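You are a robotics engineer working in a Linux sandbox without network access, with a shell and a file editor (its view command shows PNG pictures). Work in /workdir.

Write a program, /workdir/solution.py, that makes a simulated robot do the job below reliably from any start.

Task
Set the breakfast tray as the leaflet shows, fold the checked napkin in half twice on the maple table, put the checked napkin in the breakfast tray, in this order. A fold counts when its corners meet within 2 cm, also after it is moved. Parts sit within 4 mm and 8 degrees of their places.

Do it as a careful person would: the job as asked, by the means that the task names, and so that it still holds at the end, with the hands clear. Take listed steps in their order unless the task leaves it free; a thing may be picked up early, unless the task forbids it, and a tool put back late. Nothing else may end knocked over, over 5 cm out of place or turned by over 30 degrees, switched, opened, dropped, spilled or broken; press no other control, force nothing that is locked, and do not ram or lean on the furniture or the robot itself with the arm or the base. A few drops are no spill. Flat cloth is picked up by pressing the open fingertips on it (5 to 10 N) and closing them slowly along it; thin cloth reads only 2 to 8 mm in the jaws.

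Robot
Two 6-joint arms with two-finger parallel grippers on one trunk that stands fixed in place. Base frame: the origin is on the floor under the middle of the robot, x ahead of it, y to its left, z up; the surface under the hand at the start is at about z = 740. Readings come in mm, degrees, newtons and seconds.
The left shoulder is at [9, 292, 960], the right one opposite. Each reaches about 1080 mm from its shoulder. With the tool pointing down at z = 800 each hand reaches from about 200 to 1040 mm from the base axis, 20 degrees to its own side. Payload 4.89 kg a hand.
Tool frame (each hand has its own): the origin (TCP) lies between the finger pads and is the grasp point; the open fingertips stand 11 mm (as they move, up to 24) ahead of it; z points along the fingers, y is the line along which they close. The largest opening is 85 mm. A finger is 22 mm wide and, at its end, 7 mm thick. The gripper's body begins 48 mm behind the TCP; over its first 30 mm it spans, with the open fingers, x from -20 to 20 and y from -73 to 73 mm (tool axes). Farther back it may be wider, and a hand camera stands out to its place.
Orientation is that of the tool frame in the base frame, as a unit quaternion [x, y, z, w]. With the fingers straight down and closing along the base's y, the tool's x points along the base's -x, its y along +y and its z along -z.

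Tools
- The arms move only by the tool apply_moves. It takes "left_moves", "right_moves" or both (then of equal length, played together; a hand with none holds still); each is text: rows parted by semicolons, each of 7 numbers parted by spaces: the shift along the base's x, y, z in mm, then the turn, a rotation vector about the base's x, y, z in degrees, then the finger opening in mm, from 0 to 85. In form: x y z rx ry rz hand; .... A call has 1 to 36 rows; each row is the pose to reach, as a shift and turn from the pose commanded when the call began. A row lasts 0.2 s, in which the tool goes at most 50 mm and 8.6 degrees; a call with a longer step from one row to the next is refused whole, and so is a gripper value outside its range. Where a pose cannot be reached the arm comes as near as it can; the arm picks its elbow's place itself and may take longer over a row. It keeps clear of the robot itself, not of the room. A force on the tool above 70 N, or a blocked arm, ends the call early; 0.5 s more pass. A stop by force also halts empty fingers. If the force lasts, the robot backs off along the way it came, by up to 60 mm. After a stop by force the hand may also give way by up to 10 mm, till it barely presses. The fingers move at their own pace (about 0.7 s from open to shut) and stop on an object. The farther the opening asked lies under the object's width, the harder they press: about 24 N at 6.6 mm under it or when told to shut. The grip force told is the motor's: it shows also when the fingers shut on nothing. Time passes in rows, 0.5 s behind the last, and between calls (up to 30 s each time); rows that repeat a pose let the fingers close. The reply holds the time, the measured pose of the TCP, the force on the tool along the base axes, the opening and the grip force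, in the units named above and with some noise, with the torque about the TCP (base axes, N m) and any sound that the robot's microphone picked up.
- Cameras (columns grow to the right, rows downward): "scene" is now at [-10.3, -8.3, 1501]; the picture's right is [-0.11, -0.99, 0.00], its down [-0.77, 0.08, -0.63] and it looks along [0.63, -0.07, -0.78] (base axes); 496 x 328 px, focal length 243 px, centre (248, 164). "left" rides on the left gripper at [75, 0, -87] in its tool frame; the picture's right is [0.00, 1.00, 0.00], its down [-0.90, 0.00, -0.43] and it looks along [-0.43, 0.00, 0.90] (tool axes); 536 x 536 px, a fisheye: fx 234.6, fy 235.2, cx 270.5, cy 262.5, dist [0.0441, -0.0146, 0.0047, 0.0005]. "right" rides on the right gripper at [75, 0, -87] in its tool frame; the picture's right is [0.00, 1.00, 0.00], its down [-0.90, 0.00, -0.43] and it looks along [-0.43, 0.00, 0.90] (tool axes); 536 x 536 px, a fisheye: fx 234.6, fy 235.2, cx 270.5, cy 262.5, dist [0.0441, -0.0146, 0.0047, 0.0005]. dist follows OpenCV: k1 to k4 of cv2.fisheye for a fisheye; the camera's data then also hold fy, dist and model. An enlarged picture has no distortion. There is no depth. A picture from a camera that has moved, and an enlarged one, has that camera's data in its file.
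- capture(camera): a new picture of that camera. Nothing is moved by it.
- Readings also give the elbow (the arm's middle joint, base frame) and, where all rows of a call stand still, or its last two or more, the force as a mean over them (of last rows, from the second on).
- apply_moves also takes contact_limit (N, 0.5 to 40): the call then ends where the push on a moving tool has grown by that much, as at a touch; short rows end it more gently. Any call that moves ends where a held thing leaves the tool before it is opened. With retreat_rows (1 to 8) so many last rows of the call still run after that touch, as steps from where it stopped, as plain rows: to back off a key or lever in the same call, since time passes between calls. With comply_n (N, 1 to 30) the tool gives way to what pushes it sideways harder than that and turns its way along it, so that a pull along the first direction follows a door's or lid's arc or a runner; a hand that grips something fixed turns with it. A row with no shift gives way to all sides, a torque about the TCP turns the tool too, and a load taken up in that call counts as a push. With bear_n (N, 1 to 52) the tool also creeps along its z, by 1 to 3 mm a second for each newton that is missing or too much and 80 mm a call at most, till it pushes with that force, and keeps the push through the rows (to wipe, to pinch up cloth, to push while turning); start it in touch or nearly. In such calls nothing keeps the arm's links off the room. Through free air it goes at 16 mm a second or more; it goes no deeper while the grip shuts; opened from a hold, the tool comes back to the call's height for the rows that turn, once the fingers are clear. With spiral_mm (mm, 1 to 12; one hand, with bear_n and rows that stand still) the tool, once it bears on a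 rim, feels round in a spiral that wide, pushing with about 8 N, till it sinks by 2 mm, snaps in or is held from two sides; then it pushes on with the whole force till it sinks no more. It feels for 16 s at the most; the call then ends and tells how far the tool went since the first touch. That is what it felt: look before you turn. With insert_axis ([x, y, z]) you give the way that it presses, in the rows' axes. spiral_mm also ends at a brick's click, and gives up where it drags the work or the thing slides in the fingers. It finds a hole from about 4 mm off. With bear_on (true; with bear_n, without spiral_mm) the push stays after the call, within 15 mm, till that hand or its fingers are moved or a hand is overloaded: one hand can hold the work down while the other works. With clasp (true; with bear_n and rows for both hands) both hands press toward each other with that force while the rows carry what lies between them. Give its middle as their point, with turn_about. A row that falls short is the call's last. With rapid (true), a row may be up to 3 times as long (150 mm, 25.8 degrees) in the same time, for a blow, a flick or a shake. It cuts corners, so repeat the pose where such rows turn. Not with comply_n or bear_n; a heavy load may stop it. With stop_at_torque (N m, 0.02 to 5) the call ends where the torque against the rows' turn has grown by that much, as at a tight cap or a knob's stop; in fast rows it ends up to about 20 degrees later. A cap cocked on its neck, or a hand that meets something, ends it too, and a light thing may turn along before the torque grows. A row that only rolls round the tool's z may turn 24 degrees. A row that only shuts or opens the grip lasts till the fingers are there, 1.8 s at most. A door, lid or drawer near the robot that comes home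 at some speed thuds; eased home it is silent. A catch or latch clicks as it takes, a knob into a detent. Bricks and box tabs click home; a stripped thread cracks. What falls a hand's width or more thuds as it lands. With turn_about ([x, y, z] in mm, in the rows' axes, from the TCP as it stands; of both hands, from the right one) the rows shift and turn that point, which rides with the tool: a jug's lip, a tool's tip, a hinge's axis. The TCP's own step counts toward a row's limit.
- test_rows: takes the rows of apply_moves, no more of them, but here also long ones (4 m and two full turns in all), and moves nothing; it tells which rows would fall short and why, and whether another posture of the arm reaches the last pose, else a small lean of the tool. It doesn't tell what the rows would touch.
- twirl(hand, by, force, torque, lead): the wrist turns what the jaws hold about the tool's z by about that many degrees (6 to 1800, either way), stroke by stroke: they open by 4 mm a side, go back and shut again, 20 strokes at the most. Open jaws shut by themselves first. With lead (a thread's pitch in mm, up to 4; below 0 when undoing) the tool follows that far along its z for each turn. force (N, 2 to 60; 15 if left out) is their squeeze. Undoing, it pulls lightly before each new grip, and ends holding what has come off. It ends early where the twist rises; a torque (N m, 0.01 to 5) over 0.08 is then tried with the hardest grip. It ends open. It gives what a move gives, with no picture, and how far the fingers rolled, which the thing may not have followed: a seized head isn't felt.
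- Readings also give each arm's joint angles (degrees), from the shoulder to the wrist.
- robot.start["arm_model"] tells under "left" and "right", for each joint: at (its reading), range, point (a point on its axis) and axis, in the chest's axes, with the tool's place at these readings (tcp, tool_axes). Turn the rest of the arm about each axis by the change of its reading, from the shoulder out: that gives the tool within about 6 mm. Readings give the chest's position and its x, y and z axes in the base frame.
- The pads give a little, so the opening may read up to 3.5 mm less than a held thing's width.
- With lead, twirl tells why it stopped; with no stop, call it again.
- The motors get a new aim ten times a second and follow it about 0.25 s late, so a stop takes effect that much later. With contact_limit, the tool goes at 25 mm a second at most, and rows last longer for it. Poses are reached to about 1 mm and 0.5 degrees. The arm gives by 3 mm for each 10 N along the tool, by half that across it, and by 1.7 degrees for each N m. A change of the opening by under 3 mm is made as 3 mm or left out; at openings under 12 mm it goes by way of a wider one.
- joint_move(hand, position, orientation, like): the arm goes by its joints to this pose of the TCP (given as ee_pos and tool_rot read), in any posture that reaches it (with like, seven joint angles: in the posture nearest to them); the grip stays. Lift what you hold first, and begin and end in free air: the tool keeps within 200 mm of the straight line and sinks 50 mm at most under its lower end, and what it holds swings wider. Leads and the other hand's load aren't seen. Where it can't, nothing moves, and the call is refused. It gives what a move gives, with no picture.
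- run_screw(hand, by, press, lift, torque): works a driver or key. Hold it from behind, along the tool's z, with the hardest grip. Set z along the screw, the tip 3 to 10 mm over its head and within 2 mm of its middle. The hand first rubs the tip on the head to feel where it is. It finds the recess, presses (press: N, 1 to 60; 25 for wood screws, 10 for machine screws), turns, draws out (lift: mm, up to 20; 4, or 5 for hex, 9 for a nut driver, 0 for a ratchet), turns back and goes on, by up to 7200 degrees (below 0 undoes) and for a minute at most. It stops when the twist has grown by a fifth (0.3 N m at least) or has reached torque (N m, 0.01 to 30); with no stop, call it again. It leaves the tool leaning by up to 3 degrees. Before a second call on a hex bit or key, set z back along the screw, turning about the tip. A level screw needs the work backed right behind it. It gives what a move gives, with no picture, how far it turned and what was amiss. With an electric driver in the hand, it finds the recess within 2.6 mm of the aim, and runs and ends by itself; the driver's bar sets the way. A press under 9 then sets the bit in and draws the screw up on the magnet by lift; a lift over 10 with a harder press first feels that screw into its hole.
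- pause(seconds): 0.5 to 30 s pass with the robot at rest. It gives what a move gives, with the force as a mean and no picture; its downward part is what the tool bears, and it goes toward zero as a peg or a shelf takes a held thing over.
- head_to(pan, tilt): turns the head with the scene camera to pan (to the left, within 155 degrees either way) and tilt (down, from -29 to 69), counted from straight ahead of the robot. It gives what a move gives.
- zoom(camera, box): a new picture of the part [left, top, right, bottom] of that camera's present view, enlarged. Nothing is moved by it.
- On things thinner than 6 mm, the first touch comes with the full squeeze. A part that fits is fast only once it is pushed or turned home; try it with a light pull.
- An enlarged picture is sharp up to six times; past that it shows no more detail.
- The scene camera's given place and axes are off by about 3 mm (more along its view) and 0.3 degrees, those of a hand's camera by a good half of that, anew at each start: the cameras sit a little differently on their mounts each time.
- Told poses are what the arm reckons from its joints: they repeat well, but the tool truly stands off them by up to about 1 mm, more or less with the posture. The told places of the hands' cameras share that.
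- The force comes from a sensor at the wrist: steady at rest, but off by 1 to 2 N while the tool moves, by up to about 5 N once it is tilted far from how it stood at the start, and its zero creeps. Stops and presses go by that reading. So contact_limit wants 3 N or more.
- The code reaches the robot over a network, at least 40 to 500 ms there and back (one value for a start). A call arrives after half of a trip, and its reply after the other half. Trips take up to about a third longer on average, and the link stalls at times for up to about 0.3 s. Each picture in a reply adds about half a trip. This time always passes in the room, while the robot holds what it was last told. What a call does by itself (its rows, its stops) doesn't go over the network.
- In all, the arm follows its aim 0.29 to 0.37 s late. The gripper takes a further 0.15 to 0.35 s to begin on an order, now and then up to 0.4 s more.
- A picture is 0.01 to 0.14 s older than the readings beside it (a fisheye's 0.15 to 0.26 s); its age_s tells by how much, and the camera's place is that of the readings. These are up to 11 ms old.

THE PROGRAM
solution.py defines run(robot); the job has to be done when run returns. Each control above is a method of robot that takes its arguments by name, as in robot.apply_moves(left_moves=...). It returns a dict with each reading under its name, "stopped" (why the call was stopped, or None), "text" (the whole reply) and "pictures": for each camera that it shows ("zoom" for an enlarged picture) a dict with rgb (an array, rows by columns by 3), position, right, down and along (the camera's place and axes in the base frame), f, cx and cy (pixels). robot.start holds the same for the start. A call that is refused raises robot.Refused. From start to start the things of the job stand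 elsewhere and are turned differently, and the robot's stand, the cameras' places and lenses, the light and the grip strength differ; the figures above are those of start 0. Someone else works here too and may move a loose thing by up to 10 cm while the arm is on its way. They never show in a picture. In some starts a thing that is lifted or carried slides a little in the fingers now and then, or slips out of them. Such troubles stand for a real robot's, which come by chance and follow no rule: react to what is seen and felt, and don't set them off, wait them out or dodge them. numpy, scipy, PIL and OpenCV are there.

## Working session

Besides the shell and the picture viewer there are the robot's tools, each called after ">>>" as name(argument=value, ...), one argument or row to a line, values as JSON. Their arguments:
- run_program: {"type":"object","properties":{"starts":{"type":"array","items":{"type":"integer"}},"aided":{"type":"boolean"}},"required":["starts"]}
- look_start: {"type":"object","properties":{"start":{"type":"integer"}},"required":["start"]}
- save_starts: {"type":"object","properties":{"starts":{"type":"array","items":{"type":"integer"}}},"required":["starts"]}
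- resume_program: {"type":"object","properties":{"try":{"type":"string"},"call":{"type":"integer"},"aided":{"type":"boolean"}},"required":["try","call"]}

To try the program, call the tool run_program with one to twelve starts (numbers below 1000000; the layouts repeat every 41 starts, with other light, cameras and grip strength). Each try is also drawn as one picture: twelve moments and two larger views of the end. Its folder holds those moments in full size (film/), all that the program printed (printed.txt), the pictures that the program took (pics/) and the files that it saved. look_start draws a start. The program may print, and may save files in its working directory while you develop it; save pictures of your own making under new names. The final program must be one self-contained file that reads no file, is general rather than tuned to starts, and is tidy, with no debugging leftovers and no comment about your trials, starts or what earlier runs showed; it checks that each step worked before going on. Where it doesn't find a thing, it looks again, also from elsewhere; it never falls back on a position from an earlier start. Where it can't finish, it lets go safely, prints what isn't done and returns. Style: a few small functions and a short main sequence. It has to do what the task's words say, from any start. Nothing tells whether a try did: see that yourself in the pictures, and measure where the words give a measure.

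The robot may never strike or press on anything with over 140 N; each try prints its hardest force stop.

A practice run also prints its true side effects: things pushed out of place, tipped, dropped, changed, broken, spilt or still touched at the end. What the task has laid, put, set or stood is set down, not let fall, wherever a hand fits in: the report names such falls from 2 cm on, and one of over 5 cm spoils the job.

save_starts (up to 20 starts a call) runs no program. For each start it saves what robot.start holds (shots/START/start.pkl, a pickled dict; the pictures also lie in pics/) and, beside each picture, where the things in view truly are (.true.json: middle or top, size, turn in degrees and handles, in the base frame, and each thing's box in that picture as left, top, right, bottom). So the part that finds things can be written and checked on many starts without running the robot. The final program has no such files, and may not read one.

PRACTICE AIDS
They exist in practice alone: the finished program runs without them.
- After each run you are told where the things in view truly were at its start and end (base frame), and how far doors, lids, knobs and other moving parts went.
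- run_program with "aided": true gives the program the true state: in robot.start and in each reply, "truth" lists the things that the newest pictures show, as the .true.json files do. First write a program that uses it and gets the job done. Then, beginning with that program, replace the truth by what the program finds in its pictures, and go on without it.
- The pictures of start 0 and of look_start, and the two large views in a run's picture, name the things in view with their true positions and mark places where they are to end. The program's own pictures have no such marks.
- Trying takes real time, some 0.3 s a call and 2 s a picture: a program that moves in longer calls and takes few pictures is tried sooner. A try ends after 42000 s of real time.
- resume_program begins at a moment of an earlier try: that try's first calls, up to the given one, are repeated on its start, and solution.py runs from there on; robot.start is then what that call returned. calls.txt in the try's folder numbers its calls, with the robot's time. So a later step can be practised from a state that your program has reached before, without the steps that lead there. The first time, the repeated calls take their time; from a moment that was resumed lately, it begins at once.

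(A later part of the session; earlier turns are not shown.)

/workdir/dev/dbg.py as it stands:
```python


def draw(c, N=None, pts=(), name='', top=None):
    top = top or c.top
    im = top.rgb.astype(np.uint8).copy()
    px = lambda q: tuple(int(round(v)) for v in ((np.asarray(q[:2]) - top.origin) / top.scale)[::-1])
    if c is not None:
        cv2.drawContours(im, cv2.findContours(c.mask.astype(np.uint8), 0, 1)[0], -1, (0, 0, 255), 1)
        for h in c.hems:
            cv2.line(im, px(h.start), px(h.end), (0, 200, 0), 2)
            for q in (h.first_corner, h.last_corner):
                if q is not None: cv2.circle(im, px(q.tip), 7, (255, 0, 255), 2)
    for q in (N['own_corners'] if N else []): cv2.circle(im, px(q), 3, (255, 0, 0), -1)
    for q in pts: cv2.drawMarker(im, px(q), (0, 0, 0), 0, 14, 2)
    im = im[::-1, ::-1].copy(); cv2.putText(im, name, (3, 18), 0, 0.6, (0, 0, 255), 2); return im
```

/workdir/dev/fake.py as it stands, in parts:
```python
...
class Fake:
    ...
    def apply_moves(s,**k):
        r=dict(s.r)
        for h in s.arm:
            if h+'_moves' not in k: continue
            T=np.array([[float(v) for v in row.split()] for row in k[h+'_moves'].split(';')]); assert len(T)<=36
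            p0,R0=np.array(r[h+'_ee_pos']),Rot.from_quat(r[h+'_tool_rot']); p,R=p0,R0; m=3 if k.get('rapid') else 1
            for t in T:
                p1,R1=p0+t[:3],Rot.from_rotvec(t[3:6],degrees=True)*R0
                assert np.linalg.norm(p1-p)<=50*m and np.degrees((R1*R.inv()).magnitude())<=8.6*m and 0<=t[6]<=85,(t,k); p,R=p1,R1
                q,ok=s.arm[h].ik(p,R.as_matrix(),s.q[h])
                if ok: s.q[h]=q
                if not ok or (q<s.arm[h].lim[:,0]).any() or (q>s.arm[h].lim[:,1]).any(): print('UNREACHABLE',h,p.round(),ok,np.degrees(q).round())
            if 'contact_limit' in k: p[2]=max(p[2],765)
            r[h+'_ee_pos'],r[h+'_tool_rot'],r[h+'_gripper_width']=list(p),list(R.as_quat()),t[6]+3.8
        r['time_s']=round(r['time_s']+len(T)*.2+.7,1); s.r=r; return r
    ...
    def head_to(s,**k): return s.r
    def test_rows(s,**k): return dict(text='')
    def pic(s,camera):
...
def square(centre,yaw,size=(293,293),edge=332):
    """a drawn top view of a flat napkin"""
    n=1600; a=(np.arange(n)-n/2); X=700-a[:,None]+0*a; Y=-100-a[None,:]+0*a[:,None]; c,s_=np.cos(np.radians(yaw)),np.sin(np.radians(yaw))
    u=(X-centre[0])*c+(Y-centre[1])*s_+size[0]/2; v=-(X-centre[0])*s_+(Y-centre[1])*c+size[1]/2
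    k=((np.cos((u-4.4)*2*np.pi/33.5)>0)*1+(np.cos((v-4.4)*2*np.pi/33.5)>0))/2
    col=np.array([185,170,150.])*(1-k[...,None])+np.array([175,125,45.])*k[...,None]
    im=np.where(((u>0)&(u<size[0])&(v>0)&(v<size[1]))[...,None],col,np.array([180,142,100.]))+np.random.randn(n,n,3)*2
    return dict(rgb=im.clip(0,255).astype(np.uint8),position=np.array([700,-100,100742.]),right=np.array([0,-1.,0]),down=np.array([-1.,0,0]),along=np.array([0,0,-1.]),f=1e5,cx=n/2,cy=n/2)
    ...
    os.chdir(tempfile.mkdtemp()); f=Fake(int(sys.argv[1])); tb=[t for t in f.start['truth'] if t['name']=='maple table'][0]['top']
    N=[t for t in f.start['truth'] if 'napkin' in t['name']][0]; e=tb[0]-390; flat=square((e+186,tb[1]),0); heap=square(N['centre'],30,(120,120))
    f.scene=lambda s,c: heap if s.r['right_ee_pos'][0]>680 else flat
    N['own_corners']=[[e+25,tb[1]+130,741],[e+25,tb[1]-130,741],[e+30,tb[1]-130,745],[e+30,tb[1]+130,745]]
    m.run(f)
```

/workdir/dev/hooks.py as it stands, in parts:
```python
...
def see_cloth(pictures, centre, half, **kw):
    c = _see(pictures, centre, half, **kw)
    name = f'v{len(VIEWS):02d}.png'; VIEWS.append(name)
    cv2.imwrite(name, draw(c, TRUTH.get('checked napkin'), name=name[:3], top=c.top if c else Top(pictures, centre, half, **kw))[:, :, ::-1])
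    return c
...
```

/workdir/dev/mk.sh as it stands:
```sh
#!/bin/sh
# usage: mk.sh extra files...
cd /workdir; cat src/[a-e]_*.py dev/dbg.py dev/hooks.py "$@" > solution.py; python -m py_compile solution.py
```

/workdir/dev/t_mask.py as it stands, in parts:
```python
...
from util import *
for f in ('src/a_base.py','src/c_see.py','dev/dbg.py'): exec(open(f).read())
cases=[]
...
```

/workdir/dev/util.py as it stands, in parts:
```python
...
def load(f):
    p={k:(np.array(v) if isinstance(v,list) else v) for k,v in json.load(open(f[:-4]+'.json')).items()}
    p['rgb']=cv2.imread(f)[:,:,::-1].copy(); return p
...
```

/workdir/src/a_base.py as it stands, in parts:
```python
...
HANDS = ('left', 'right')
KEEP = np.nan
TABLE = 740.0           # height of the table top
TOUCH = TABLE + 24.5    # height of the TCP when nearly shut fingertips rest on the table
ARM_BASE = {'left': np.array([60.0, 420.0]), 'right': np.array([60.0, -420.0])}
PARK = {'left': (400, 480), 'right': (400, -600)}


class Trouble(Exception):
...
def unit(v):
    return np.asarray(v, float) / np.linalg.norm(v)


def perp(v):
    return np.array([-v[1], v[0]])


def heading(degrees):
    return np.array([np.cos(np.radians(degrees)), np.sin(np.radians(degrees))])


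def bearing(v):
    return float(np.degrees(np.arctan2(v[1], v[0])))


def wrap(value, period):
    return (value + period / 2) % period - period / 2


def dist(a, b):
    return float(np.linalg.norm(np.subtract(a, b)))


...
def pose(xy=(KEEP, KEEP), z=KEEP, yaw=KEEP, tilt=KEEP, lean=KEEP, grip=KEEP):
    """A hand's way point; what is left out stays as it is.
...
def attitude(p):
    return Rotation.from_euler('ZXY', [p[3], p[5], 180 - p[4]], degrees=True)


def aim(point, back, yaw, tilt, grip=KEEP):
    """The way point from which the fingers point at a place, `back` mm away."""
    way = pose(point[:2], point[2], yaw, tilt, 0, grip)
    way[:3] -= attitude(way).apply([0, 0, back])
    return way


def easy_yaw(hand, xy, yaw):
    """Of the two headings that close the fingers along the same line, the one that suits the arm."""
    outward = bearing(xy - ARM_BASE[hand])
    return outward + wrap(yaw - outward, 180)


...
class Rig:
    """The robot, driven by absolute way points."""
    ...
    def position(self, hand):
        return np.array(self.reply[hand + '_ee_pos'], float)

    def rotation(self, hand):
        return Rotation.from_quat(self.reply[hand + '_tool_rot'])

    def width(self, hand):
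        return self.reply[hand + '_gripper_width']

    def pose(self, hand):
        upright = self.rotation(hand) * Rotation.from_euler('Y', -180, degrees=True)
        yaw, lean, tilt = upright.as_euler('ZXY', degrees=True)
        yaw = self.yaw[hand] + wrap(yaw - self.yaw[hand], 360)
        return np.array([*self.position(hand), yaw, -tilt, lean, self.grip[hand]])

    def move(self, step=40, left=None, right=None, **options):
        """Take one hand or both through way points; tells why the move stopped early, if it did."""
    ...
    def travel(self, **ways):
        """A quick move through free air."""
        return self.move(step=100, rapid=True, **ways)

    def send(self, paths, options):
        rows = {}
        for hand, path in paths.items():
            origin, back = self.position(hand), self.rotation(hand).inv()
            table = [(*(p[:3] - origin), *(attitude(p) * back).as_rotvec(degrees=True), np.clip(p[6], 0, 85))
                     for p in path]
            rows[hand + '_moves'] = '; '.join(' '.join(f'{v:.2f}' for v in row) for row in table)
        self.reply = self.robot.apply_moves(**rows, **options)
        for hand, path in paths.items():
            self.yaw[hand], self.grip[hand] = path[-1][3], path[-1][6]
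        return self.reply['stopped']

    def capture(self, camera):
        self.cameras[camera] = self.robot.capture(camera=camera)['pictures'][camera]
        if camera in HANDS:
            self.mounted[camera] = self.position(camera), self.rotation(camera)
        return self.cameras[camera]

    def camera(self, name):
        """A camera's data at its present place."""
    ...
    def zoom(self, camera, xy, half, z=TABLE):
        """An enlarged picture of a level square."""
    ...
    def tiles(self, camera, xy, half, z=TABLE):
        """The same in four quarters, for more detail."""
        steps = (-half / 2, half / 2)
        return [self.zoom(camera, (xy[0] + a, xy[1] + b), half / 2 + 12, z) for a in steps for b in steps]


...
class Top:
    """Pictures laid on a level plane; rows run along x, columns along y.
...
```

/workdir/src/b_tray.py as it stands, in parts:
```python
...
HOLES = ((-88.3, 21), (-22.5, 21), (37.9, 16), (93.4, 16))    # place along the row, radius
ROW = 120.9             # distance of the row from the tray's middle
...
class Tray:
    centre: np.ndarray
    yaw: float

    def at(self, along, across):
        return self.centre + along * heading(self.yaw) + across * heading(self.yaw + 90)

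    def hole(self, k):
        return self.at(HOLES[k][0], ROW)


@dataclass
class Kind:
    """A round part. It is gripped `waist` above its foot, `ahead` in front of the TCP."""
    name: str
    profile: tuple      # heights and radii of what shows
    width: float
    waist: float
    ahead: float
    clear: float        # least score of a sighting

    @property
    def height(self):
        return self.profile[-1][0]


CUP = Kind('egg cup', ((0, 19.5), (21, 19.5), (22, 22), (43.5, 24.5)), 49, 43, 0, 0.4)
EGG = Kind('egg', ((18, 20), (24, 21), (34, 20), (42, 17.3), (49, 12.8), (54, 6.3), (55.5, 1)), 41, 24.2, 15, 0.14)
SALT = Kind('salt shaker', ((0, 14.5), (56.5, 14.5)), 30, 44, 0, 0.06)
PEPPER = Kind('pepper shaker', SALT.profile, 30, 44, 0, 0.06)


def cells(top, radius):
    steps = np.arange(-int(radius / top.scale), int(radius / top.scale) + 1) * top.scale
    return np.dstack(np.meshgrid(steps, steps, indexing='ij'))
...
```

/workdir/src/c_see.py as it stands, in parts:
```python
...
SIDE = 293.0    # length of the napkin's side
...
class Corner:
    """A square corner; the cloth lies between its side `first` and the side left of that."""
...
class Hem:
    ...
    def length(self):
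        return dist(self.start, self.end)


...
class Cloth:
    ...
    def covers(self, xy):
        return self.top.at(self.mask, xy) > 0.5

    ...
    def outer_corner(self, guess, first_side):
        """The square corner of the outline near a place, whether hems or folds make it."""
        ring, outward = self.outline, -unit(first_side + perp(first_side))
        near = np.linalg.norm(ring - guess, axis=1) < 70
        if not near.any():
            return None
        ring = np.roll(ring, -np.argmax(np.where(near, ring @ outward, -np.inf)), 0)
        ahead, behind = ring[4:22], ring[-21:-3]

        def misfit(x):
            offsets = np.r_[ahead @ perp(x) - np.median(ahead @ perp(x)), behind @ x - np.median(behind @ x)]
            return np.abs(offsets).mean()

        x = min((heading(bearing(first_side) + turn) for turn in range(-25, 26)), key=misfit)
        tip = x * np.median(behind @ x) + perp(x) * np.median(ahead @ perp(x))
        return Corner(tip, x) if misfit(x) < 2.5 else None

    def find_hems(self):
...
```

```bash
cd /workdir; cat > src/d_act.py <<'E'


# ---------------------------------------------------------------- handling the napkin

GAPE = 42.0             # opening at the start of a pinch
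REACH = GAPE / 2 + 7    # a pinch is centred this far inside the hem, so both fingertips stand on the cloth
MARGIN = 15.0           # and this far from the corner beside it
NEAREST = 113.0         # least distance between the two hands
HANG = 300.0            # height from which the napkin hangs free
PRESS = 4.0


@dataclass
class Hold:
    """Two pinches on one border, in the order that has the cloth on the left.

    Each is a place and the border's direction there. `span` is their distance when the border is
    taut, and `corners` counts those of them that sit at a corner.
    """
    places: tuple
    directions: tuple
    span: float
    corners: int

    @property
    def turn(self):
        """Heading from the border into the cloth."""
        return float(wrap(bearing(self.places[0] - self.places[1]) - 90, 360))


def corner_hold(first, last, length):
    margin = min(MARGIN, (length - NEAREST) / 2)
    places = (first.tip + margin * first.first + REACH * first.second,
              last.tip + margin * last.second + REACH * last.first)
    return Hold(places, (first.first, -last.second), length - 2 * margin, 2)


def hem_holds(hem):
    """Holds on a hem: at its ends, and farther in for where an end is out of reach."""
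    ends = [corner and corner.tip + sign * MARGIN * hem.along
            for corner, sign in ((hem.first_corner, 1), (hem.last_corner, -1))]
    firsts = [ends[0]] + [hem.start + d * hem.along for d in (26, 50, 80)]
    lasts = [ends[1]] + [hem.end - d * hem.along for d in (26, 50, 80)]
    inward = REACH * perp(hem.along)
    return [Hold((a + inward, b + inward), (hem.along, hem.along), (b - a) @ hem.along, int(i * j == 0))
            for i, a in enumerate(firsts) for j, b in enumerate(lasts) if a is not None and b is not None]


def holds(cloth):
    """The ways to take the napkin with both hands, the best first."""
    found = [hold for hem in cloth.hems for hold in hem_holds(hem)]
    for a in cloth.corners:
        for b in cloth.corners:
            if 170 < dist(a.tip, b.tip) < SIDE + 12:
                way = unit(b.tip - a.tip)
                if way @ a.first > 0.8 and way @ b.second < -0.8:
                    found.append(corner_hold(a, b, SIDE))
    return sorted((hold for hold in found if hold.span >= NEAREST),
                  key=lambda hold: 0.1 * abs(hold.turn) - hold.span - 40 * hold.corners)


def tips(cloth):
    """Places to lift the napkin by with one hand and the way into the cloth from each, the best first."""
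    options = [(dist(c.tip, cloth.centre) + 60, c.tip, unit(c.first + c.second)) for c in cloth.corners]
    ring = cloth.outline
    for tip, before, after in zip(ring, np.roll(ring, 12, 0), np.roll(ring, -12, 0)):
        inward = (before + after) / 2 - tip
        if np.linalg.norm(inward) > 5 and cloth.covers(tip + 40 * unit(inward)):
            options.append((dist(tip, cloth.centre) + 2 * np.linalg.norm(inward) - 50, tip, unit(inward)))
    return [(tip + 30 * inward, inward) for _, tip, inward in sorted(options, key=lambda option: -option[0])]


def look_down(rig, xy, half=230):
    """Look at a square of the table with the right hand's camera."""
    rig.travel(left=pose(PARK['left'], HIGH, 0, 0, 0), right=pose(xy + (50, 0), TABLE + 1.9 * half, 0, 0, 0, 85))
    return see_cloth(rig.tiles('right', xy, half), xy, half)


def fingers_at(xy, height, yaw, tilt=0.0):
    """The way point that has the tips of nearly shut fingers at a height above the table."""
    return aim(np.array([*xy, TABLE + height]), TOUCH - TABLE, yaw, tilt)


def abreast(middle, span, height, turn=0.0):
    """Way points for two hands that hold a border, cameras outward. They lean apart where the wrists would meet."""
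    tilt = max(0.0, NEAREST + 120 * np.sin(np.radians(turn)) ** 2 - span) / 9
    side = heading(turn + 90) * span / 2
    return {'left': fingers_at(middle + side, height, turn - 90, tilt),
            'right': fingers_at(middle - side, height, turn + 90, tilt)}


def together(steps):
    return {hand: [step[hand] for step in steps] for hand in steps[0]}


def raised(ways, height, grip=KEEP):
    return {hand: np.r_[way[:2], way[2] + height, way[3:6], grip] for hand, way in ways.items()}


def stroke(rig, hands, start, end, force):
    """Let a push on the table build up, then move the fingers at an even pace.

    The slight rocking keeps the rows at their normal length.
    """
    openings = [start] * 2 + list(np.linspace(start, end, int(abs(end - start) / 5) + 1))
    rig.move(bear_n=force, **{hand: [pose(yaw=rig.pose(hand)[3] + 0.6 * (k % 2 == 0), grip=opening)
                                     for k, opening in enumerate(openings)] for hand in hands})


def pinch(rig, ways, clearance=9):
    """Press open fingertips on the cloth and close them."""
    rig.move(**together([raised(ways, 45, GAPE), raised(ways, clearance)]))
    rig.move(contact_limit=4, **raised(ways, -12))
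    stroke(rig, ways, GAPE, 0, 7)


def holding(rig, hands=HANDS):
    return [hand for hand in hands if rig.width(hand) > 0.8]


def unpinch(rig, hands):
    """Undo a pinch: the fingertips press lightly and draw the ridge flat as they open."""
    rig.move(contact_limit=3, **{hand: pose(z=TOUCH - 8) for hand in hands})
    stroke(rig, hands, 0, GAPE, PRESS)
    rig.move(step=30, **{hand: pose(z=TOUCH + 70) for hand in hands})


def let_go(rig, hands):
    rig.move(**{hand: pose(grip=GAPE) for hand in hands})
    rig.move(step=30, **{hand: pose(z=TOUCH + 90) for hand in hands})


def approach(hold, turn):
    """Way points that bring both hands down on a hold; `turn` is the hold's own or the opposite one."""
    order = (0, 1) if turn == hold.turn else (1, 0)
    middle, span = np.mean(hold.places, 0), dist(*hold.places)
    ways = abreast(middle, span, 0, turn)
    for hand, k in zip(HANDS, order):
        ways[hand][3] += wrap(bearing(hold.directions[k]) - ways[hand][3], 180)
    return [abreast(middle, 340, 220), abreast(middle, 290, 190, turn), raised(ways, 110, GAPE), ways]


def take(rig, bench, hold):
    """Pinch a hold and lift the napkin by it; tells how the hands stood, or None if it is out of reach."""
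    if not all(bench.free(place, perp(along)) for place, along in zip(hold.places, hold.directions)):
        return None
    for turn in (hold.turn, float(wrap(hold.turn + 180, 360))):
        steps = approach(hold, turn)
        if abs(turn) < 105 and rig.reaches(**together(steps)):
            rig.travel(**together(steps[:-1]))
            pinch(rig, steps[-1])
            middle, span = np.mean(hold.places, 0), dist(*hold.places)
            rig.insist(**together([abreast(middle + k * (bench.lane + (70, 0) - middle), span + k * (hold.span - span),
                                           130 + k * (HANG - 130), turn * (1 - k)) for k in np.linspace(0, 1, 5)]))
            return turn
    return None


def draw_on(rig, lane, span):
    """Draw the lower half of the hanging napkin onto the table over the front edge, which smooths it."""
    rig.insist(**together([abreast(lane + (-15, 0), span, HANG), abreast(lane + (-15, 0), span, 185)]))
    rig.insist(step=28, **together([abreast(lane + (x, 0), span, z) for x, z in ((135, 185), (205, 105))]))


def trail_out(rig, lane, hand, side):
    """Trail the napkin along the table from the corner that one hand holds; it starts on the given side."""
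    start, end = (lane + (125, y * side) for y in (215, -215))
    rig.insist(**{hand: [pose(z=TOUCH + 240), fingers_at(start, 350, 0), pose(), fingers_at(end, 10, 0)]})
    unpinch(rig, [hand])
    return end


def trailing_corners(rig, lane, span):
    """The two corners that lie on the table while the opposite border is held, the left one first."""
    corners = []
    for hand, side, first_side in (('left', 1, heading(-90)), ('right', -1, heading(0))):
        guess = lane + (45, side * (span / 2 + MARGIN))
        cloth = see_cloth([rig.zoom(hand, guess, 90)], guess, 90)
        corners.append(cloth and cloth.outer_corner(guess, first_side))
    return corners


def fold_back(rig, corners, span):
    """Bring the held corners back and down onto the lying ones."""
    middle, turn = np.mean(corners, 0), bearing(corners[0] - corners[1]) - 90
    rig.insist(step=20, **together([abreast(middle + x * heading(turn), span, z, turn)
                                    for x, z in ((120, 95), (60, 55), (REACH, 25), (REACH, 10))]))
E
python - <<'E'
import re
s=open('/workdir/src/d_act.py').read()
s=s.replace("""    ends = [corner and corner.tip + sign * MARGIN * hem.along
""","""    ends = [corner.tip + sign * MARGIN * hem.along if corner else None
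""")
open('/workdir/src/d_act.py','w').write(s)
s=open('/workdir/src/a_base.py').read()
s=s.replace("""PARK = {'left': (400, 480), 'right': (400, -600)}
""","""PARK = {'left': (400, 480), 'right': (400, -600)}
HIGH = 1065.0           # height of a parked hand
""")
old=s[s.index("    def send(self"):s.index("    def capture(self")]
new='''    def insist(self, step=40, **ways):
        """A move that goes on to its last way point when it is cut short, as by a slip."""
        if self.move(step, **ways):
            self.move(step, **{hand: np.atleast_2d(way)[-1] for hand, way in ways.items()})

    def rows(self, paths):
        rows = {}
        for hand, path in paths.items():
            origin, back = self.position(hand), self.rotation(hand).inv()
            table = [(*(p[:3] - origin), *(attitude(p) * back).as_rotvec(degrees=True),
                      np.clip(np.nan_to_num(p[6], nan=self.grip[hand]), 0, 85)) for p in path]
            rows[hand + '_moves'] = '; '.join(' '.join(f'{v:.2f}' for v in row) for row in table)
        return rows

    def reaches(self, **paths):
        return 'fall short' not in self.robot.test_rows(**self.rows(paths))['text']

    def send(self, paths, options):
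        self.reply = self.robot.apply_moves(**self.rows(paths), **options)
        for hand, path in paths.items():
            self.yaw[hand], self.grip[hand] = path[-1][3], path[-1][6]
        return self.reply['stopped']

'''
s=s.replace(old,new); open('/workdir/src/a_base.py','w').write(s)
s=open('/workdir/src/b_tray.py').read()
s=s.replace('''    centre: np.ndarray
    yaw: float

    def at(self, along, across):
        return self.centre + along * heading(self.yaw) + across * heading(self.yaw + 90)

    def hole(self, k):
        return self.at(HOLES[k][0], ROW)
''','''    centre: np.ndarray
    yaw: float
    size: tuple = (250, 330)

    def at(self, along, across):
        return self.centre + along * heading(self.yaw) + across * heading(self.yaw + 90)

    def hole(self, k):
        return self.at(HOLES[k][0], ROW)

    def depth(self, xy):
        """How far a place lies inside the outline; below 0 outside."""
        offset = np.asarray(xy) - self.centre
        return np.minimum(self.size[0] / 2 - np.abs(offset @ heading(self.yaw)),
                          self.size[1] / 2 - np.abs(offset @ heading(self.yaw + 90)))


@dataclass
class Bench:
    front: np.ndarray   # middle of the table's front edge
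    tray: Tray
    side: Tray

    @property
    def lane(self):
        """The place on the front edge behind which the napkin is folded."""
        return self.front + (0, 45)

    def free(self, xy, closing):
        """Whether both fingertips of a pinch come down on the table, clear of the trays."""
        tips = xy + np.outer((-24, 24), closing)
        return tips[:, 0].min() > self.front[0] + 4 and max(t.depth(tips).max() for t in (self.tray, self.side)) < -16
''')
open('/workdir/src/b_tray.py','w').write(s)
E
grep -h -E '^(90|-90) ' runs/009_*/printed.txt | cut -c1-120 | sort | uniq -c | sort -rn | head -8; python - <<'E'
import json
T=json.load(open('/workdir/shots/0/pics/000_scene.true.json'))['things']
for t in T:
    if t['name'] not in ('checked napkin',): print({k:v for k,v in t.items() if k!='box'})
E
```

```text
      3 -90 left hand would fall short: row 2 (row 2: the arm would meet the other arm; short by 11.0 mm and 0.0 degrees; anothe
      2 90 right hand would fall short: row 1, 2, 3 (row 1: joint 6 at its end (1 is at the shoulder); short by 39.0 mm and 14.0
      2 90 left hand would fall short: row 2 (row 2: the arm would meet the other arm; short by 30.0 mm and 0.0 degrees; another
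      2 -90 left hand would fall short: row 2 (row 2: the arm would meet the other arm; short by 29.0 mm and 0.0 degrees; anothe
      2 -90 left hand would fall short: row 2 (row 2: the arm would meet the other arm; short by 20.0 mm and 0.0 degrees; anothe
      1 90 right hand would fall short: row 1, 2, 3 (row 1: joint 6 at its end (1 is at the shoulder); short by 53.0 mm and 18.0
      1 90 right hand would fall short: row 1, 2, 3 (row 1: joint 6 at its end (1 is at the shoulder); short by 27.0 mm and 10.0
      1 90 right hand would fall short: row 1, 2, 3 (row 1: joint 6 at its end (1 is at the shoulder); short by 26.0 mm and 10.0
{'name': 'breakfast tray', 'centre': [704.0, -436.0, 751.0], 'size': [250.0, 330.0, 22.0], 'yaw': -14.0, 'tilt': 0, 'foot_top_z': [740.0, 762.0]}
{'name': 'egg cup', 'centre': [717.0, 141.0, 766.0], 'size': [49.0, 49.0, 44.0], 'yaw': -87.0, 'tilt': 0, 'foot_top_z': [744.0, 788.0]}
{'name': 'boiled egg', 'centre': [826.0, 148.0, 772.0], 'size': [42.0, 40.0, 56.0], 'yaw': -87.0, 'tilt': 3, 'foot_top_z': [743.0, 801.0]}
{'name': 'egg cup', 'centre': [720.0, 61.0, 766.0], 'size': [49.0, 49.0, 44.0], 'yaw': -87.0, 'tilt': 0, 'foot_top_z': [744.0, 788.0]}
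{'name': 'boiled egg', 'centre': [830.0, 68.0, 772.0], 'size': [42.0, 40.0, 56.0], 'yaw': -87.0, 'tilt': 3, 'foot_top_z': [743.0, 801.0]}
{'name': 'small salt shaker', 'centre': [635.0, 58.0, 772.0], 'size': [30.0, 30.0, 57.0], 'yaw': -87.0, 'tilt': 0, 'foot_top_z': [744.0, 801.0]}
{'name': 'small pepper shaker', 'centre': [632.0, 137.0, 772.0], 'size': [30.0, 30.0, 57.0], 'yaw': -87.0, 'tilt': 0, 'foot_top_z': [744.0, 801.0]}
{'name': 'maple table', 'top': [722.0, -90.0, 740.0], 'size': [1280.0, 780.0], 'yaw': -90.0}
{'name': 'breakfast tray', 'top': [694.0, -474.0, 745.0], 'size': [236.0, 238.0], 'yaw': -14.0}
{'name': 'grey side tray', 'centre': [737.0, 142.0, 749.0], 'size': [280.0, 330.0, 18.0], 'yaw': -87.0, 'tilt': 0, 'foot_top_z': [740.0, 758.0]}
```

```bash
cd /workdir; python - <<'E'
s=open('src/c_see.py').read()
s=s.replace('''        return Corner(tip, x) if misfit(x) < 2.5 else None
''','''        return Corner(tip, x) if misfit(x) < 4 else None

    def box(self):
        """The corners of the rectangle that fits the outline best, and how far the outline strays from it."""
        ring, tangents = self.outline, np.roll(self.outline, -3, 0) - np.roll(self.outline, 3, 0)
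        tangents = tangents @ (1, 1j)
        yaw = np.degrees(np.angle(np.sum(tangents ** 4))) / 4
        sides = [heading(yaw + 90 * k) for k in range(4)]
        lines = [np.median(ring[np.abs(np.angle(tangents / (side @ (1, 1j)))) < np.pi / 4] @ perp(side)) for side in sides]
        depth = np.min([ring @ perp(side) - line for side, line in zip(sides, lines)], 0)
        return ([Corner(perp(sides[k]) * lines[k] + perp(sides[k - 1]) * lines[k - 1], sides[k]) for k in range(4)],
                np.abs(depth).max())
''')
open('src/c_see.py','w').write(s)
E
cat > dev/hooks.py <<'E'


import pickle, time, builtins
LOG = []; T0 = time.time(); TRUTH = {}
def print(*a, **k):
    with open('log.txt', 'a') as f: builtins.print(*a, **k, file=f)
class Spy:
    def __init__(s, robot): s._r = robot; s.start = robot.start; s.Refused = robot.Refused; s.calls = 0; s.keep(robot.start); s.npics = 0
    def resumed(s):
        s.start = dict(s._r.start); s.start['pictures'] = {c: s.capture(camera=c)['pictures'][c] for c in ('left', 'right', 'scene')}; return s
    def keep(s, r):
        if r.get('pictures') and r.get('truth') is not None: s.latest = r['truth']
        for t in r.get('truth') or []: TRUTH[t['name'] + ('_top' if 'top' in t else '')] = t
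    def __getattr__(s, name):
        def call(**kw):
            r = getattr(s._r, name)(**kw); s.calls += 1; s.keep(r); s.npics += name in ('zoom', 'capture')
            if name == 'apply_moves' and r['stopped'] and 'contact_limit' not in kw: print(f' [STOP call {s.calls}: {str(r["stopped"])[:70]}]', end='')
            if name == 'test_rows' and 'fall short' in r['text']: print(' [short:', r['text'][:110].replace('hand would fall short', '').replace('\n', ' '), ']', end='')
            return r
        return call
def note(rig, tag, **kw):
    N = TRUTH.get('checked napkin')
    LOG.append(dict(tag=tag, call=rig.robot.calls, npics=rig.robot.npics, t=rig.reply['time_s'], N=N, pose={h: rig.pose(h) for h in HANDS}, w={h: rig.width(h) for h in HANDS}, **kw))
    pickle.dump(LOG, open('log.pkl', 'wb')); return N
def snap_tips(rig, hand, tag):
    rig.zoom(hand, rig.position(hand)[:2], 60, rig.position(hand)[2] - 20); note(rig, tag, hand=hand)
_see = see_cloth; VIEWS = []
def see_cloth(pictures, centre, half, **kw):
    c = _see(pictures, centre, half, **kw)
    name = f'v{len(VIEWS):02d}.png'; VIEWS.append(name)
    cv2.imwrite(name, draw(c, TRUTH.get('checked napkin'), name=name[:3], top=c.top if c else Top(pictures, centre, half, **kw))[:, :, ::-1])
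    return c
def gaps(N):
    C = np.array(N['own_corners']); return [round(dist(C[i], C[j])) for i, j in ((0, 1), (1, 2), (2, 3), (3, 0), (0, 2), (1, 3))]
_pinch = pinch
def pinch(rig, ways, *a, **k):
    _pinch(rig, ways, *a, **k); note(rig, 'pinch', ways=ways)
    print(' pinch', [rig.width(h) for h in ways], [round(dist(rig.position(h)[:2], ways[h][:2])) for h in ways], end='')
def true_bench():
    tb, b, g = TRUTH['maple table_top']['top'], TRUTH['breakfast tray'], TRUTH['grey side tray']
    return Bench(np.array([tb[0] - 390, tb[1]]), Tray(np.array(b['centre'][:2]), b['yaw']), Tray(np.array(g['centre'][:2]), g['yaw'], (280, 330)))
def stage(rig, tag, **kw):
    N = note(rig, tag, view=len(VIEWS) - 1, **kw); print(f'\n{tag} v{len(VIEWS) - 1} call {rig.robot.calls} t {rig.reply["time_s"]:.0f} real {time.time() - T0:.0f} open {N["lies_open"]} top {N["top_z"] - 740:.0f}', gaps(N), end=''); return N
E
cat > dev/e7.py <<'E'
def one_hand(rig, bench, cloth, skip):
    for spot, inward in tips(cloth):
        if not bench.free(spot, inward) or any(dist(spot, s) < 40 for s in skip) or dist(spot, ARM_BASE['right']) > 885: continue
        yaw = easy_yaw('right', spot, bearing(inward) - 90); ways = {'right': fingers_at(spot, 0, yaw)}
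        rig.travel(**raised(ways, 150, GAPE)); pinch(rig, ways, 25)
        if not holding(rig, ['right']): let_go(rig, ['right']); return spot
        return trail_out(rig, bench.lane, 'right', np.sign(inward @ perp(heading(yaw))))
    print(' NO TIP'); return None
def lay_down(rig, lane, span):
    rig.insist(step=30, **together([abreast(lane + (195, 0), span, 50), abreast(lane + (172, 0), span, 14)])); let_go(rig, HANDS)
def swing(rig, bench, hold, length, variant):
    """the napkin hangs from a hold; fold it if its lower corners lie well"""
    lane = bench.lane
    for attempt in range(2):
        draw_on(rig, lane, hold.span); corners = trailing_corners(rig, lane, hold.span); N = stage(rig, 'half', corners=corners)
        C = np.array(N['own_corners']) - [*lane, 740]; print(' w', [rig.width(h) for h in HANDS], 'seen', [c and (c.tip - lane).round().tolist() for c in corners], 'true', C[np.argsort(C[:, 2])].round().tolist(), end='')
        if len(holding(rig)) < 2: break
        if None not in corners and abs(dist(corners[0].tip, corners[1].tip) - length) < 11:
            middle = corners[0].tip / 2 + corners[1].tip / 2; turn = bearing(corners[0].tip - corners[1].tip) - 90
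            shift = heading(turn) * GAPE / 2 * variant
            fold_back(rig, [c.tip + shift for c in corners], hold.span)
            rig.move(contact_limit=3, **{h: pose(z=TOUCH - 8) for h in HANDS}); snap_tips(rig, 'right', 'down')
            G = [0, 0] + list(np.linspace(0, GAPE, 9))
            rig.move(bear_n=PRESS, **{h: [pose(rig.position(h)[:2] - shift * g / GAPE, yaw=rig.pose(h)[3] + 0.6 * (k % 2 == 0), grip=g) for k, g in enumerate(G)] for h in HANDS})
            snap_tips(rig, 'right', 'opened'); rig.move(step=30, **{h: pose(z=TOUCH + 70) for h in HANDS})
            return True
        if attempt == 0: rig.insist(**together([abreast(lane + (150, 0), hold.span, 220), abreast(lane + (70, 0), hold.span, HANG)]))
    lay_down(rig, lane, hold.span); return False
def carry(rig, bench, cloth, kind, target, yaws, floor):
    C, stray = cloth.box(); centre = np.mean([c.tip for c in C], 0); N = TRUTH['checked napkin']; own = np.mean(N['own_corners'], 0)[:2]
    k = int(np.argmin([dist(c.tip, own) for c in C]))
    if kind == 'drag': k = int(np.argmax([(c.tip - centre) @ (target - centre) for c in C]))
    if kind in ('corner', 'drag'): inward = unit(centre - C[k].tip); spot = C[k].tip + 38 * inward; L = 207 - 38 - 21; yaws = yaws + 45
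    else:
        k = (k + 2) % 4 if kind == 'spine' else k
        k = min((k, (k - 1) % 4), key=lambda k: abs(C[k].first[1 if kind == 'spine' else 0])) if kind != 'spine' else min((k, (k - 1) % 4), key=lambda k: abs(C[k].first[0]))
        inward = C[k].second; spot = (C[k].tip + C[(k + 1) % 4].tip) / 2 + (REACH + 3) * inward; L = 146 - 31 - 21
    back = dist(spot, centre); yaw = easy_yaw('right', spot, bearing(inward) - 90); ways = {'right': fingers_at(spot, 0, yaw)}
    print(' carry', kind, end='')
    rig.travel(**raised(ways, 130, GAPE)); pinch(rig, ways, 16); snap_tips(rig, 'right', 'pinched')
    if not holding(rig, ['right']): let_go(rig, ['right']); return
    if kind == 'drag':
        way = unit(target - centre); turn = wrap(bearing(-way) - bearing(inward), 360); end = target + back * way
        rig.insist(step=22, right=[fingers_at(spot + 35 * way, 60, yaw + turn / 2), fingers_at((spot + end) / 2, 65, yaw + turn)])
        rig.zoom('scene', (spot + end) / 2, 200); note(rig, 'scene')
        rig.insist(step=22, right=[fingers_at(end - 45 * way, 55, yaw + turn), fingers_at(end, floor + 10, yaw + turn)])
    else:
        turn = wrap(yaws - bearing(inward), 90); final = heading(bearing(inward) + turn); end = target - back * final
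        rig.insist(step=30, right=[fingers_at(spot + 0.5 * L * inward, 0.7 * L, yaw), fingers_at(spot + 0.7 * L * inward, L + 45, yaw), fingers_at(end + 1.3 * L * final, L + 45, yaw + turn), pose()])
        rig.zoom('scene', rig.position('right')[:2], 130, 810); note(rig, 'scene')
        rig.insist(step=20, right=[fingers_at(end + 1.3 * L * final, floor + L + 5, yaw + turn), fingers_at(end, floor + 10, yaw + turn)])
    snap_tips(rig, 'right', 'down'); unpinch(rig, ['right'])
def run(robot):
    rig = Rig(Spy(robot)); seed = int(abs(rig.position('left')[0] * 10))
    rig.travel(**{h: pose(PARK[h], HIGH, 0, 0, 0, 85) for h in HANDS}); robot.head_to(pan=-10, tilt=50); rig.capture('scene')
    bench = true_bench(); lane = bench.lane; variant = seed % 2; print('variant', variant, end='')
    cloth = look_down(rig, np.array(TRUTH['checked napkin']['centre'][:2]), 150); stage(rig, 'heap'); skip = []; heap = True
    while True:
        if cloth is None or rig.reply['time_s'] > 215: return
        for hold in [] if heap else holds(cloth)[:14]:
            turn = take(rig, bench, hold)
            if turn is None: continue
            print(f' hold {hold.span:.0f} c{hold.corners} turn {hold.turn:.0f}/{turn:.0f} w', [rig.width(h) for h in HANDS], end=''); skip = []; folded = False
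            hands = holding(rig)
            if len(hands) == 1: trail_out(rig, lane, hands[0], 1 if hands[0] == 'right' else -1)
            elif not hands: let_go(rig, HANDS)
            elif hold.corners == 2 and turn == hold.turn: folded = swing(rig, bench, hold, SIDE, variant)
            else: draw_on(rig, lane, hold.span); lay_down(rig, lane, hold.span)
            break
        else:
            left = one_hand(rig, bench, cloth, skip); skip = skip[-1:] + [left] if left is not None else []; folded = False
            heap = heap and (left is None or dist(left, cloth.centre) < 170)
        if folded: break
        cloth = look_down(rig, cloth.centre if heap else lane + (125, 0), 150 if heap else 250); stage(rig, 'look')
    cloth = look_down(rig, lane + (120, 0), 190); N = stage(rig, 'fold1'); C, stray = cloth.box()
    print(' box', [round(dist(C[k].tip, C[k - 1].tip)) for k in range(4)], f'stray {stray:.0f}', (np.array(N['own_corners']) - [*lane, 740]).round().tolist(), end='')
    k = int(np.argmax([-c.first[0] for c in C])); a, b = C[k], C[(k + 1) % 4]; width = dist(a.tip, b.tip)
    hold = corner_hold(a, b, width); turn = take(rig, bench, hold)
    print(f' hold {hold.span:.0f} turn {hold.turn:.0f}/{turn} w', [rig.width(h) for h in HANDS], end='')
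    if turn is None or not holding(rig): return
    rig.zoom('scene', lane + (70, 0), 170, 900); note(rig, 'scene')
    if not swing(rig, bench, hold, width, variant): look_down(rig, lane + (120, 0), 190); stage(rig, 'failed2'); return
    cloth = look_down(rig, lane + (120, 0), 130); N = stage(rig, 'fold2')
    kinds = ['corner', 'side', 'drag', 'spine']
    for n in range(4):
        C, stray = cloth.box(); print(' box', [round(dist(C[k].tip, C[k - 1].tip)) for k in range(4)], f'stray {stray:.0f}', end='')
        if (n and (stray > 25 or max(gaps(N)) > 45)) or (n > 1 and rig.reply['time_s'] > 270): break
        target, yaws, floor = (bench.tray.at(0, -39), bench.tray.yaw, 5) if n % 2 == 0 else (lane + (130, -60), 0, 0)
        carry(rig, bench, cloth, kinds[(seed // 2 + n) % 4], target, yaws, floor)
        cloth = look_down(rig, target, 150); N = stage(rig, 'moved')
        if cloth is None: return
E
dev/mk.sh dev/e7.py; sed -i "s/def test_rows(s,\*\*k): return dict(text='')/def test_rows(s,**k): return dict(text='')/" dev/fake.py; cat >> dev/fake.py <<'E'
    print(open('log.txt').read()[:3000])
E
sed -i "s/r\[h+'_ee_pos'\],r\[h+'_tool_rot'\],r\[h+'_gripper_width'\]=list(p),list(R.as_quat()),t\[6\]+3.8/r[h+'_ee_pos'],r[h+'_tool_rot'],r[h+'_gripper_width']=list(p),list(R.as_quat()),t[6]+2/" dev/fake.py; timeout 500 python dev/fake.py 0 2>&1 | tail -30 | cut -c1-400
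```

```text
Traceback (most recent call last):
  File "/workdir/dev/fake.py", line 53, in <module>
    m.run(f)
    ~~~~~^^^
  File "/workdir/solution.py", line 952, in run
    elif hold.corners == 2 and turn == hold.turn: folded = swing(rig, bench, hold, SIDE, variant)
                                                           ~~~~~^^^^^^^^^^^^^^^^^^^^^^^^^^^^^^^^^
  File "/workdir/solution.py", line 900, in swing
    draw_on(rig, lane, hold.span); corners = trailing_corners(rig, lane, hold.span); N = stage(rig, 'half', corners=corners)
                                                                                         ~~~~~^^^^^^^^^^^^^^^^^^^^^^^^^^^^^^
  File "/workdir/solution.py", line 885, in stage
    N = note(rig, tag, view=len(VIEWS) - 1, **kw); print(f'\n{tag} v{len(VIEWS) - 1} call {rig.robot.calls} t {rig.reply["time_s"]:.0f} real {time.time() - T0:.0f} open {N["lies_open"]} top {N["top_z"] - 740:.0f}', gaps(N), end=''); return N
  File "/workdir/solution.py", line 866, in note
    pickle.dump(LOG, open('log.pkl', 'wb')); return N
    ~~~~~~~~~~~^^^^^^^^^^^^^^^^^^^^^^^^^^^^
_pickle.PicklingError: Can't pickle <class 'sol.Corner'>: import of module 'sol' failed
```

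```bash
cd /workdir; sed -i "s/stage(rig, 'half', corners=corners)/stage(rig, 'half', corners=[c and c.tip for c in corners])/" dev/e7.py; python - <<'E'
s=open('/workdir/dev/fake.py').read()
s=s.replace("flat=square((e+186,tb[1]),0)","y=tb[1]+45; flat=square((e+190,y),0); strip=square((e+120,y),0,(146,293)); strip2=square((e+190,y),0,(293,146)); quad=square((e+120,y),3,(146,146))")
s=s.replace("f.scene=lambda s,c: heap if s.r['right_ee_pos'][0]>680 else flat","""def scene(s,c):
        tags=[l['tag'] for l in m.LOG]; n=tags.count('opened')
        if n>=2: return quad if s.r['right_ee_pos'][0]<600 else square(np.array(s.r['right_ee_pos'][:2])-(50,0),20,(146,146))
        if n==1: return strip2 if 'fold1' in tags else strip
        return heap if s.r['right_ee_pos'][0]>680 else flat
    f.scene=scene""")
s=s.replace("[[e+25,tb[1]+130,741],[e+25,tb[1]-130,741],[e+30,tb[1]-130,745],[e+30,tb[1]+130,745]]","[[e+45,y-70,741]]*4")
open('/workdir/dev/fake.py','w').write(s)
E
dev/mk.sh dev/e7.py; timeout 500 python dev/fake.py 0 2>&1 | tail -30 | cut -c1-330
```

```text
variant 1
heap v0 call 7 t 4 real 4 open 0.2 top 66 [0, 0, 0, 0, 0, 0] pinch [np.float64(2.0)] [0]
look v1 call 20 t 26 real 5 open 0.2 top 66 [0, 0, 0, 0, 0, 0] pinch [np.float64(2.0), np.float64(2.0)] [0, 0] hold 263 c2 turn -0/-0 w [np.float64(2.0), np.float64(2.0)]
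half v3 call 30 t 42 real 5 open 0.2 top 66 [0, 0, 0, 0, 0, 0] w [np.float64(2.0), np.float64(2.0)] seen [[44.0, 146.0], [44.0, -146.0]] true [[45.0, -70.0, 1.0], [45.0, -70.0, 1.0], [45.0, -70.0, 1.0], [45.0, -70.0, 1.0]]
fold1 v4 call 41 t 51 real 6 open 0.2 top 66 [0, 0, 0, 0, 0, 0] box [291, 143, 291, 143] stray 1 [[45.0, -70.0, 1.0], [45.0, -70.0, 1.0], [45.0, -70.0, 1.0], [45.0, -70.0, 1.0]] pinch [np.float64(2.0), np.float64(2.0)] [0, 0] hold 113 turn -90/-90.03163938884644 w [np.float64(2.0), np.float64(2.0)]
half v6 call 52 t 69 real 7 open 0.2 top 66 [0, 0, 0, 0, 0, 0] w [np.float64(2.0), np.float64(2.0)] seen [[44.0, 72.0], [44.0, -73.0]] true [[45.0, -70.0, 1.0], [45.0, -70.0, 1.0], [45.0, -70.0, 1.0], [45.0, -70.0, 1.0]]
fold2 v7 call 63 t 79 real 7 open 0.2 top 66 [0, 0, 0, 0, 0, 0] box [144, 144, 144, 144] stray 1 carry corner pinch [np.float64(2.0)] [0]
moved v8 call 80 t 102 real 13 open 0.2 top 66 [0, 0, 0, 0, 0, 0] box [145, 145, 145, 145] stray 1 carry side pinch [np.float64(2.0)] [0]
moved v9 call 97 t 124 real 14 open 0.2 top 66 [0, 0, 0, 0, 0, 0] box [145, 144, 145, 144] stray 16 carry drag pinch [np.float64(2.0)] [0]
moved v10 call 114 t 144 real 18 open 0.2 top 66 [0, 0, 0, 0, 0, 0] box [145, 145, 145, 145] stray 1 carry spine pinch [np.float64(2.0)] [0]
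moved v11 call 131 t 166 real 19 open 0.2 top 66 [0, 0, 0, 0, 0, 0]
```

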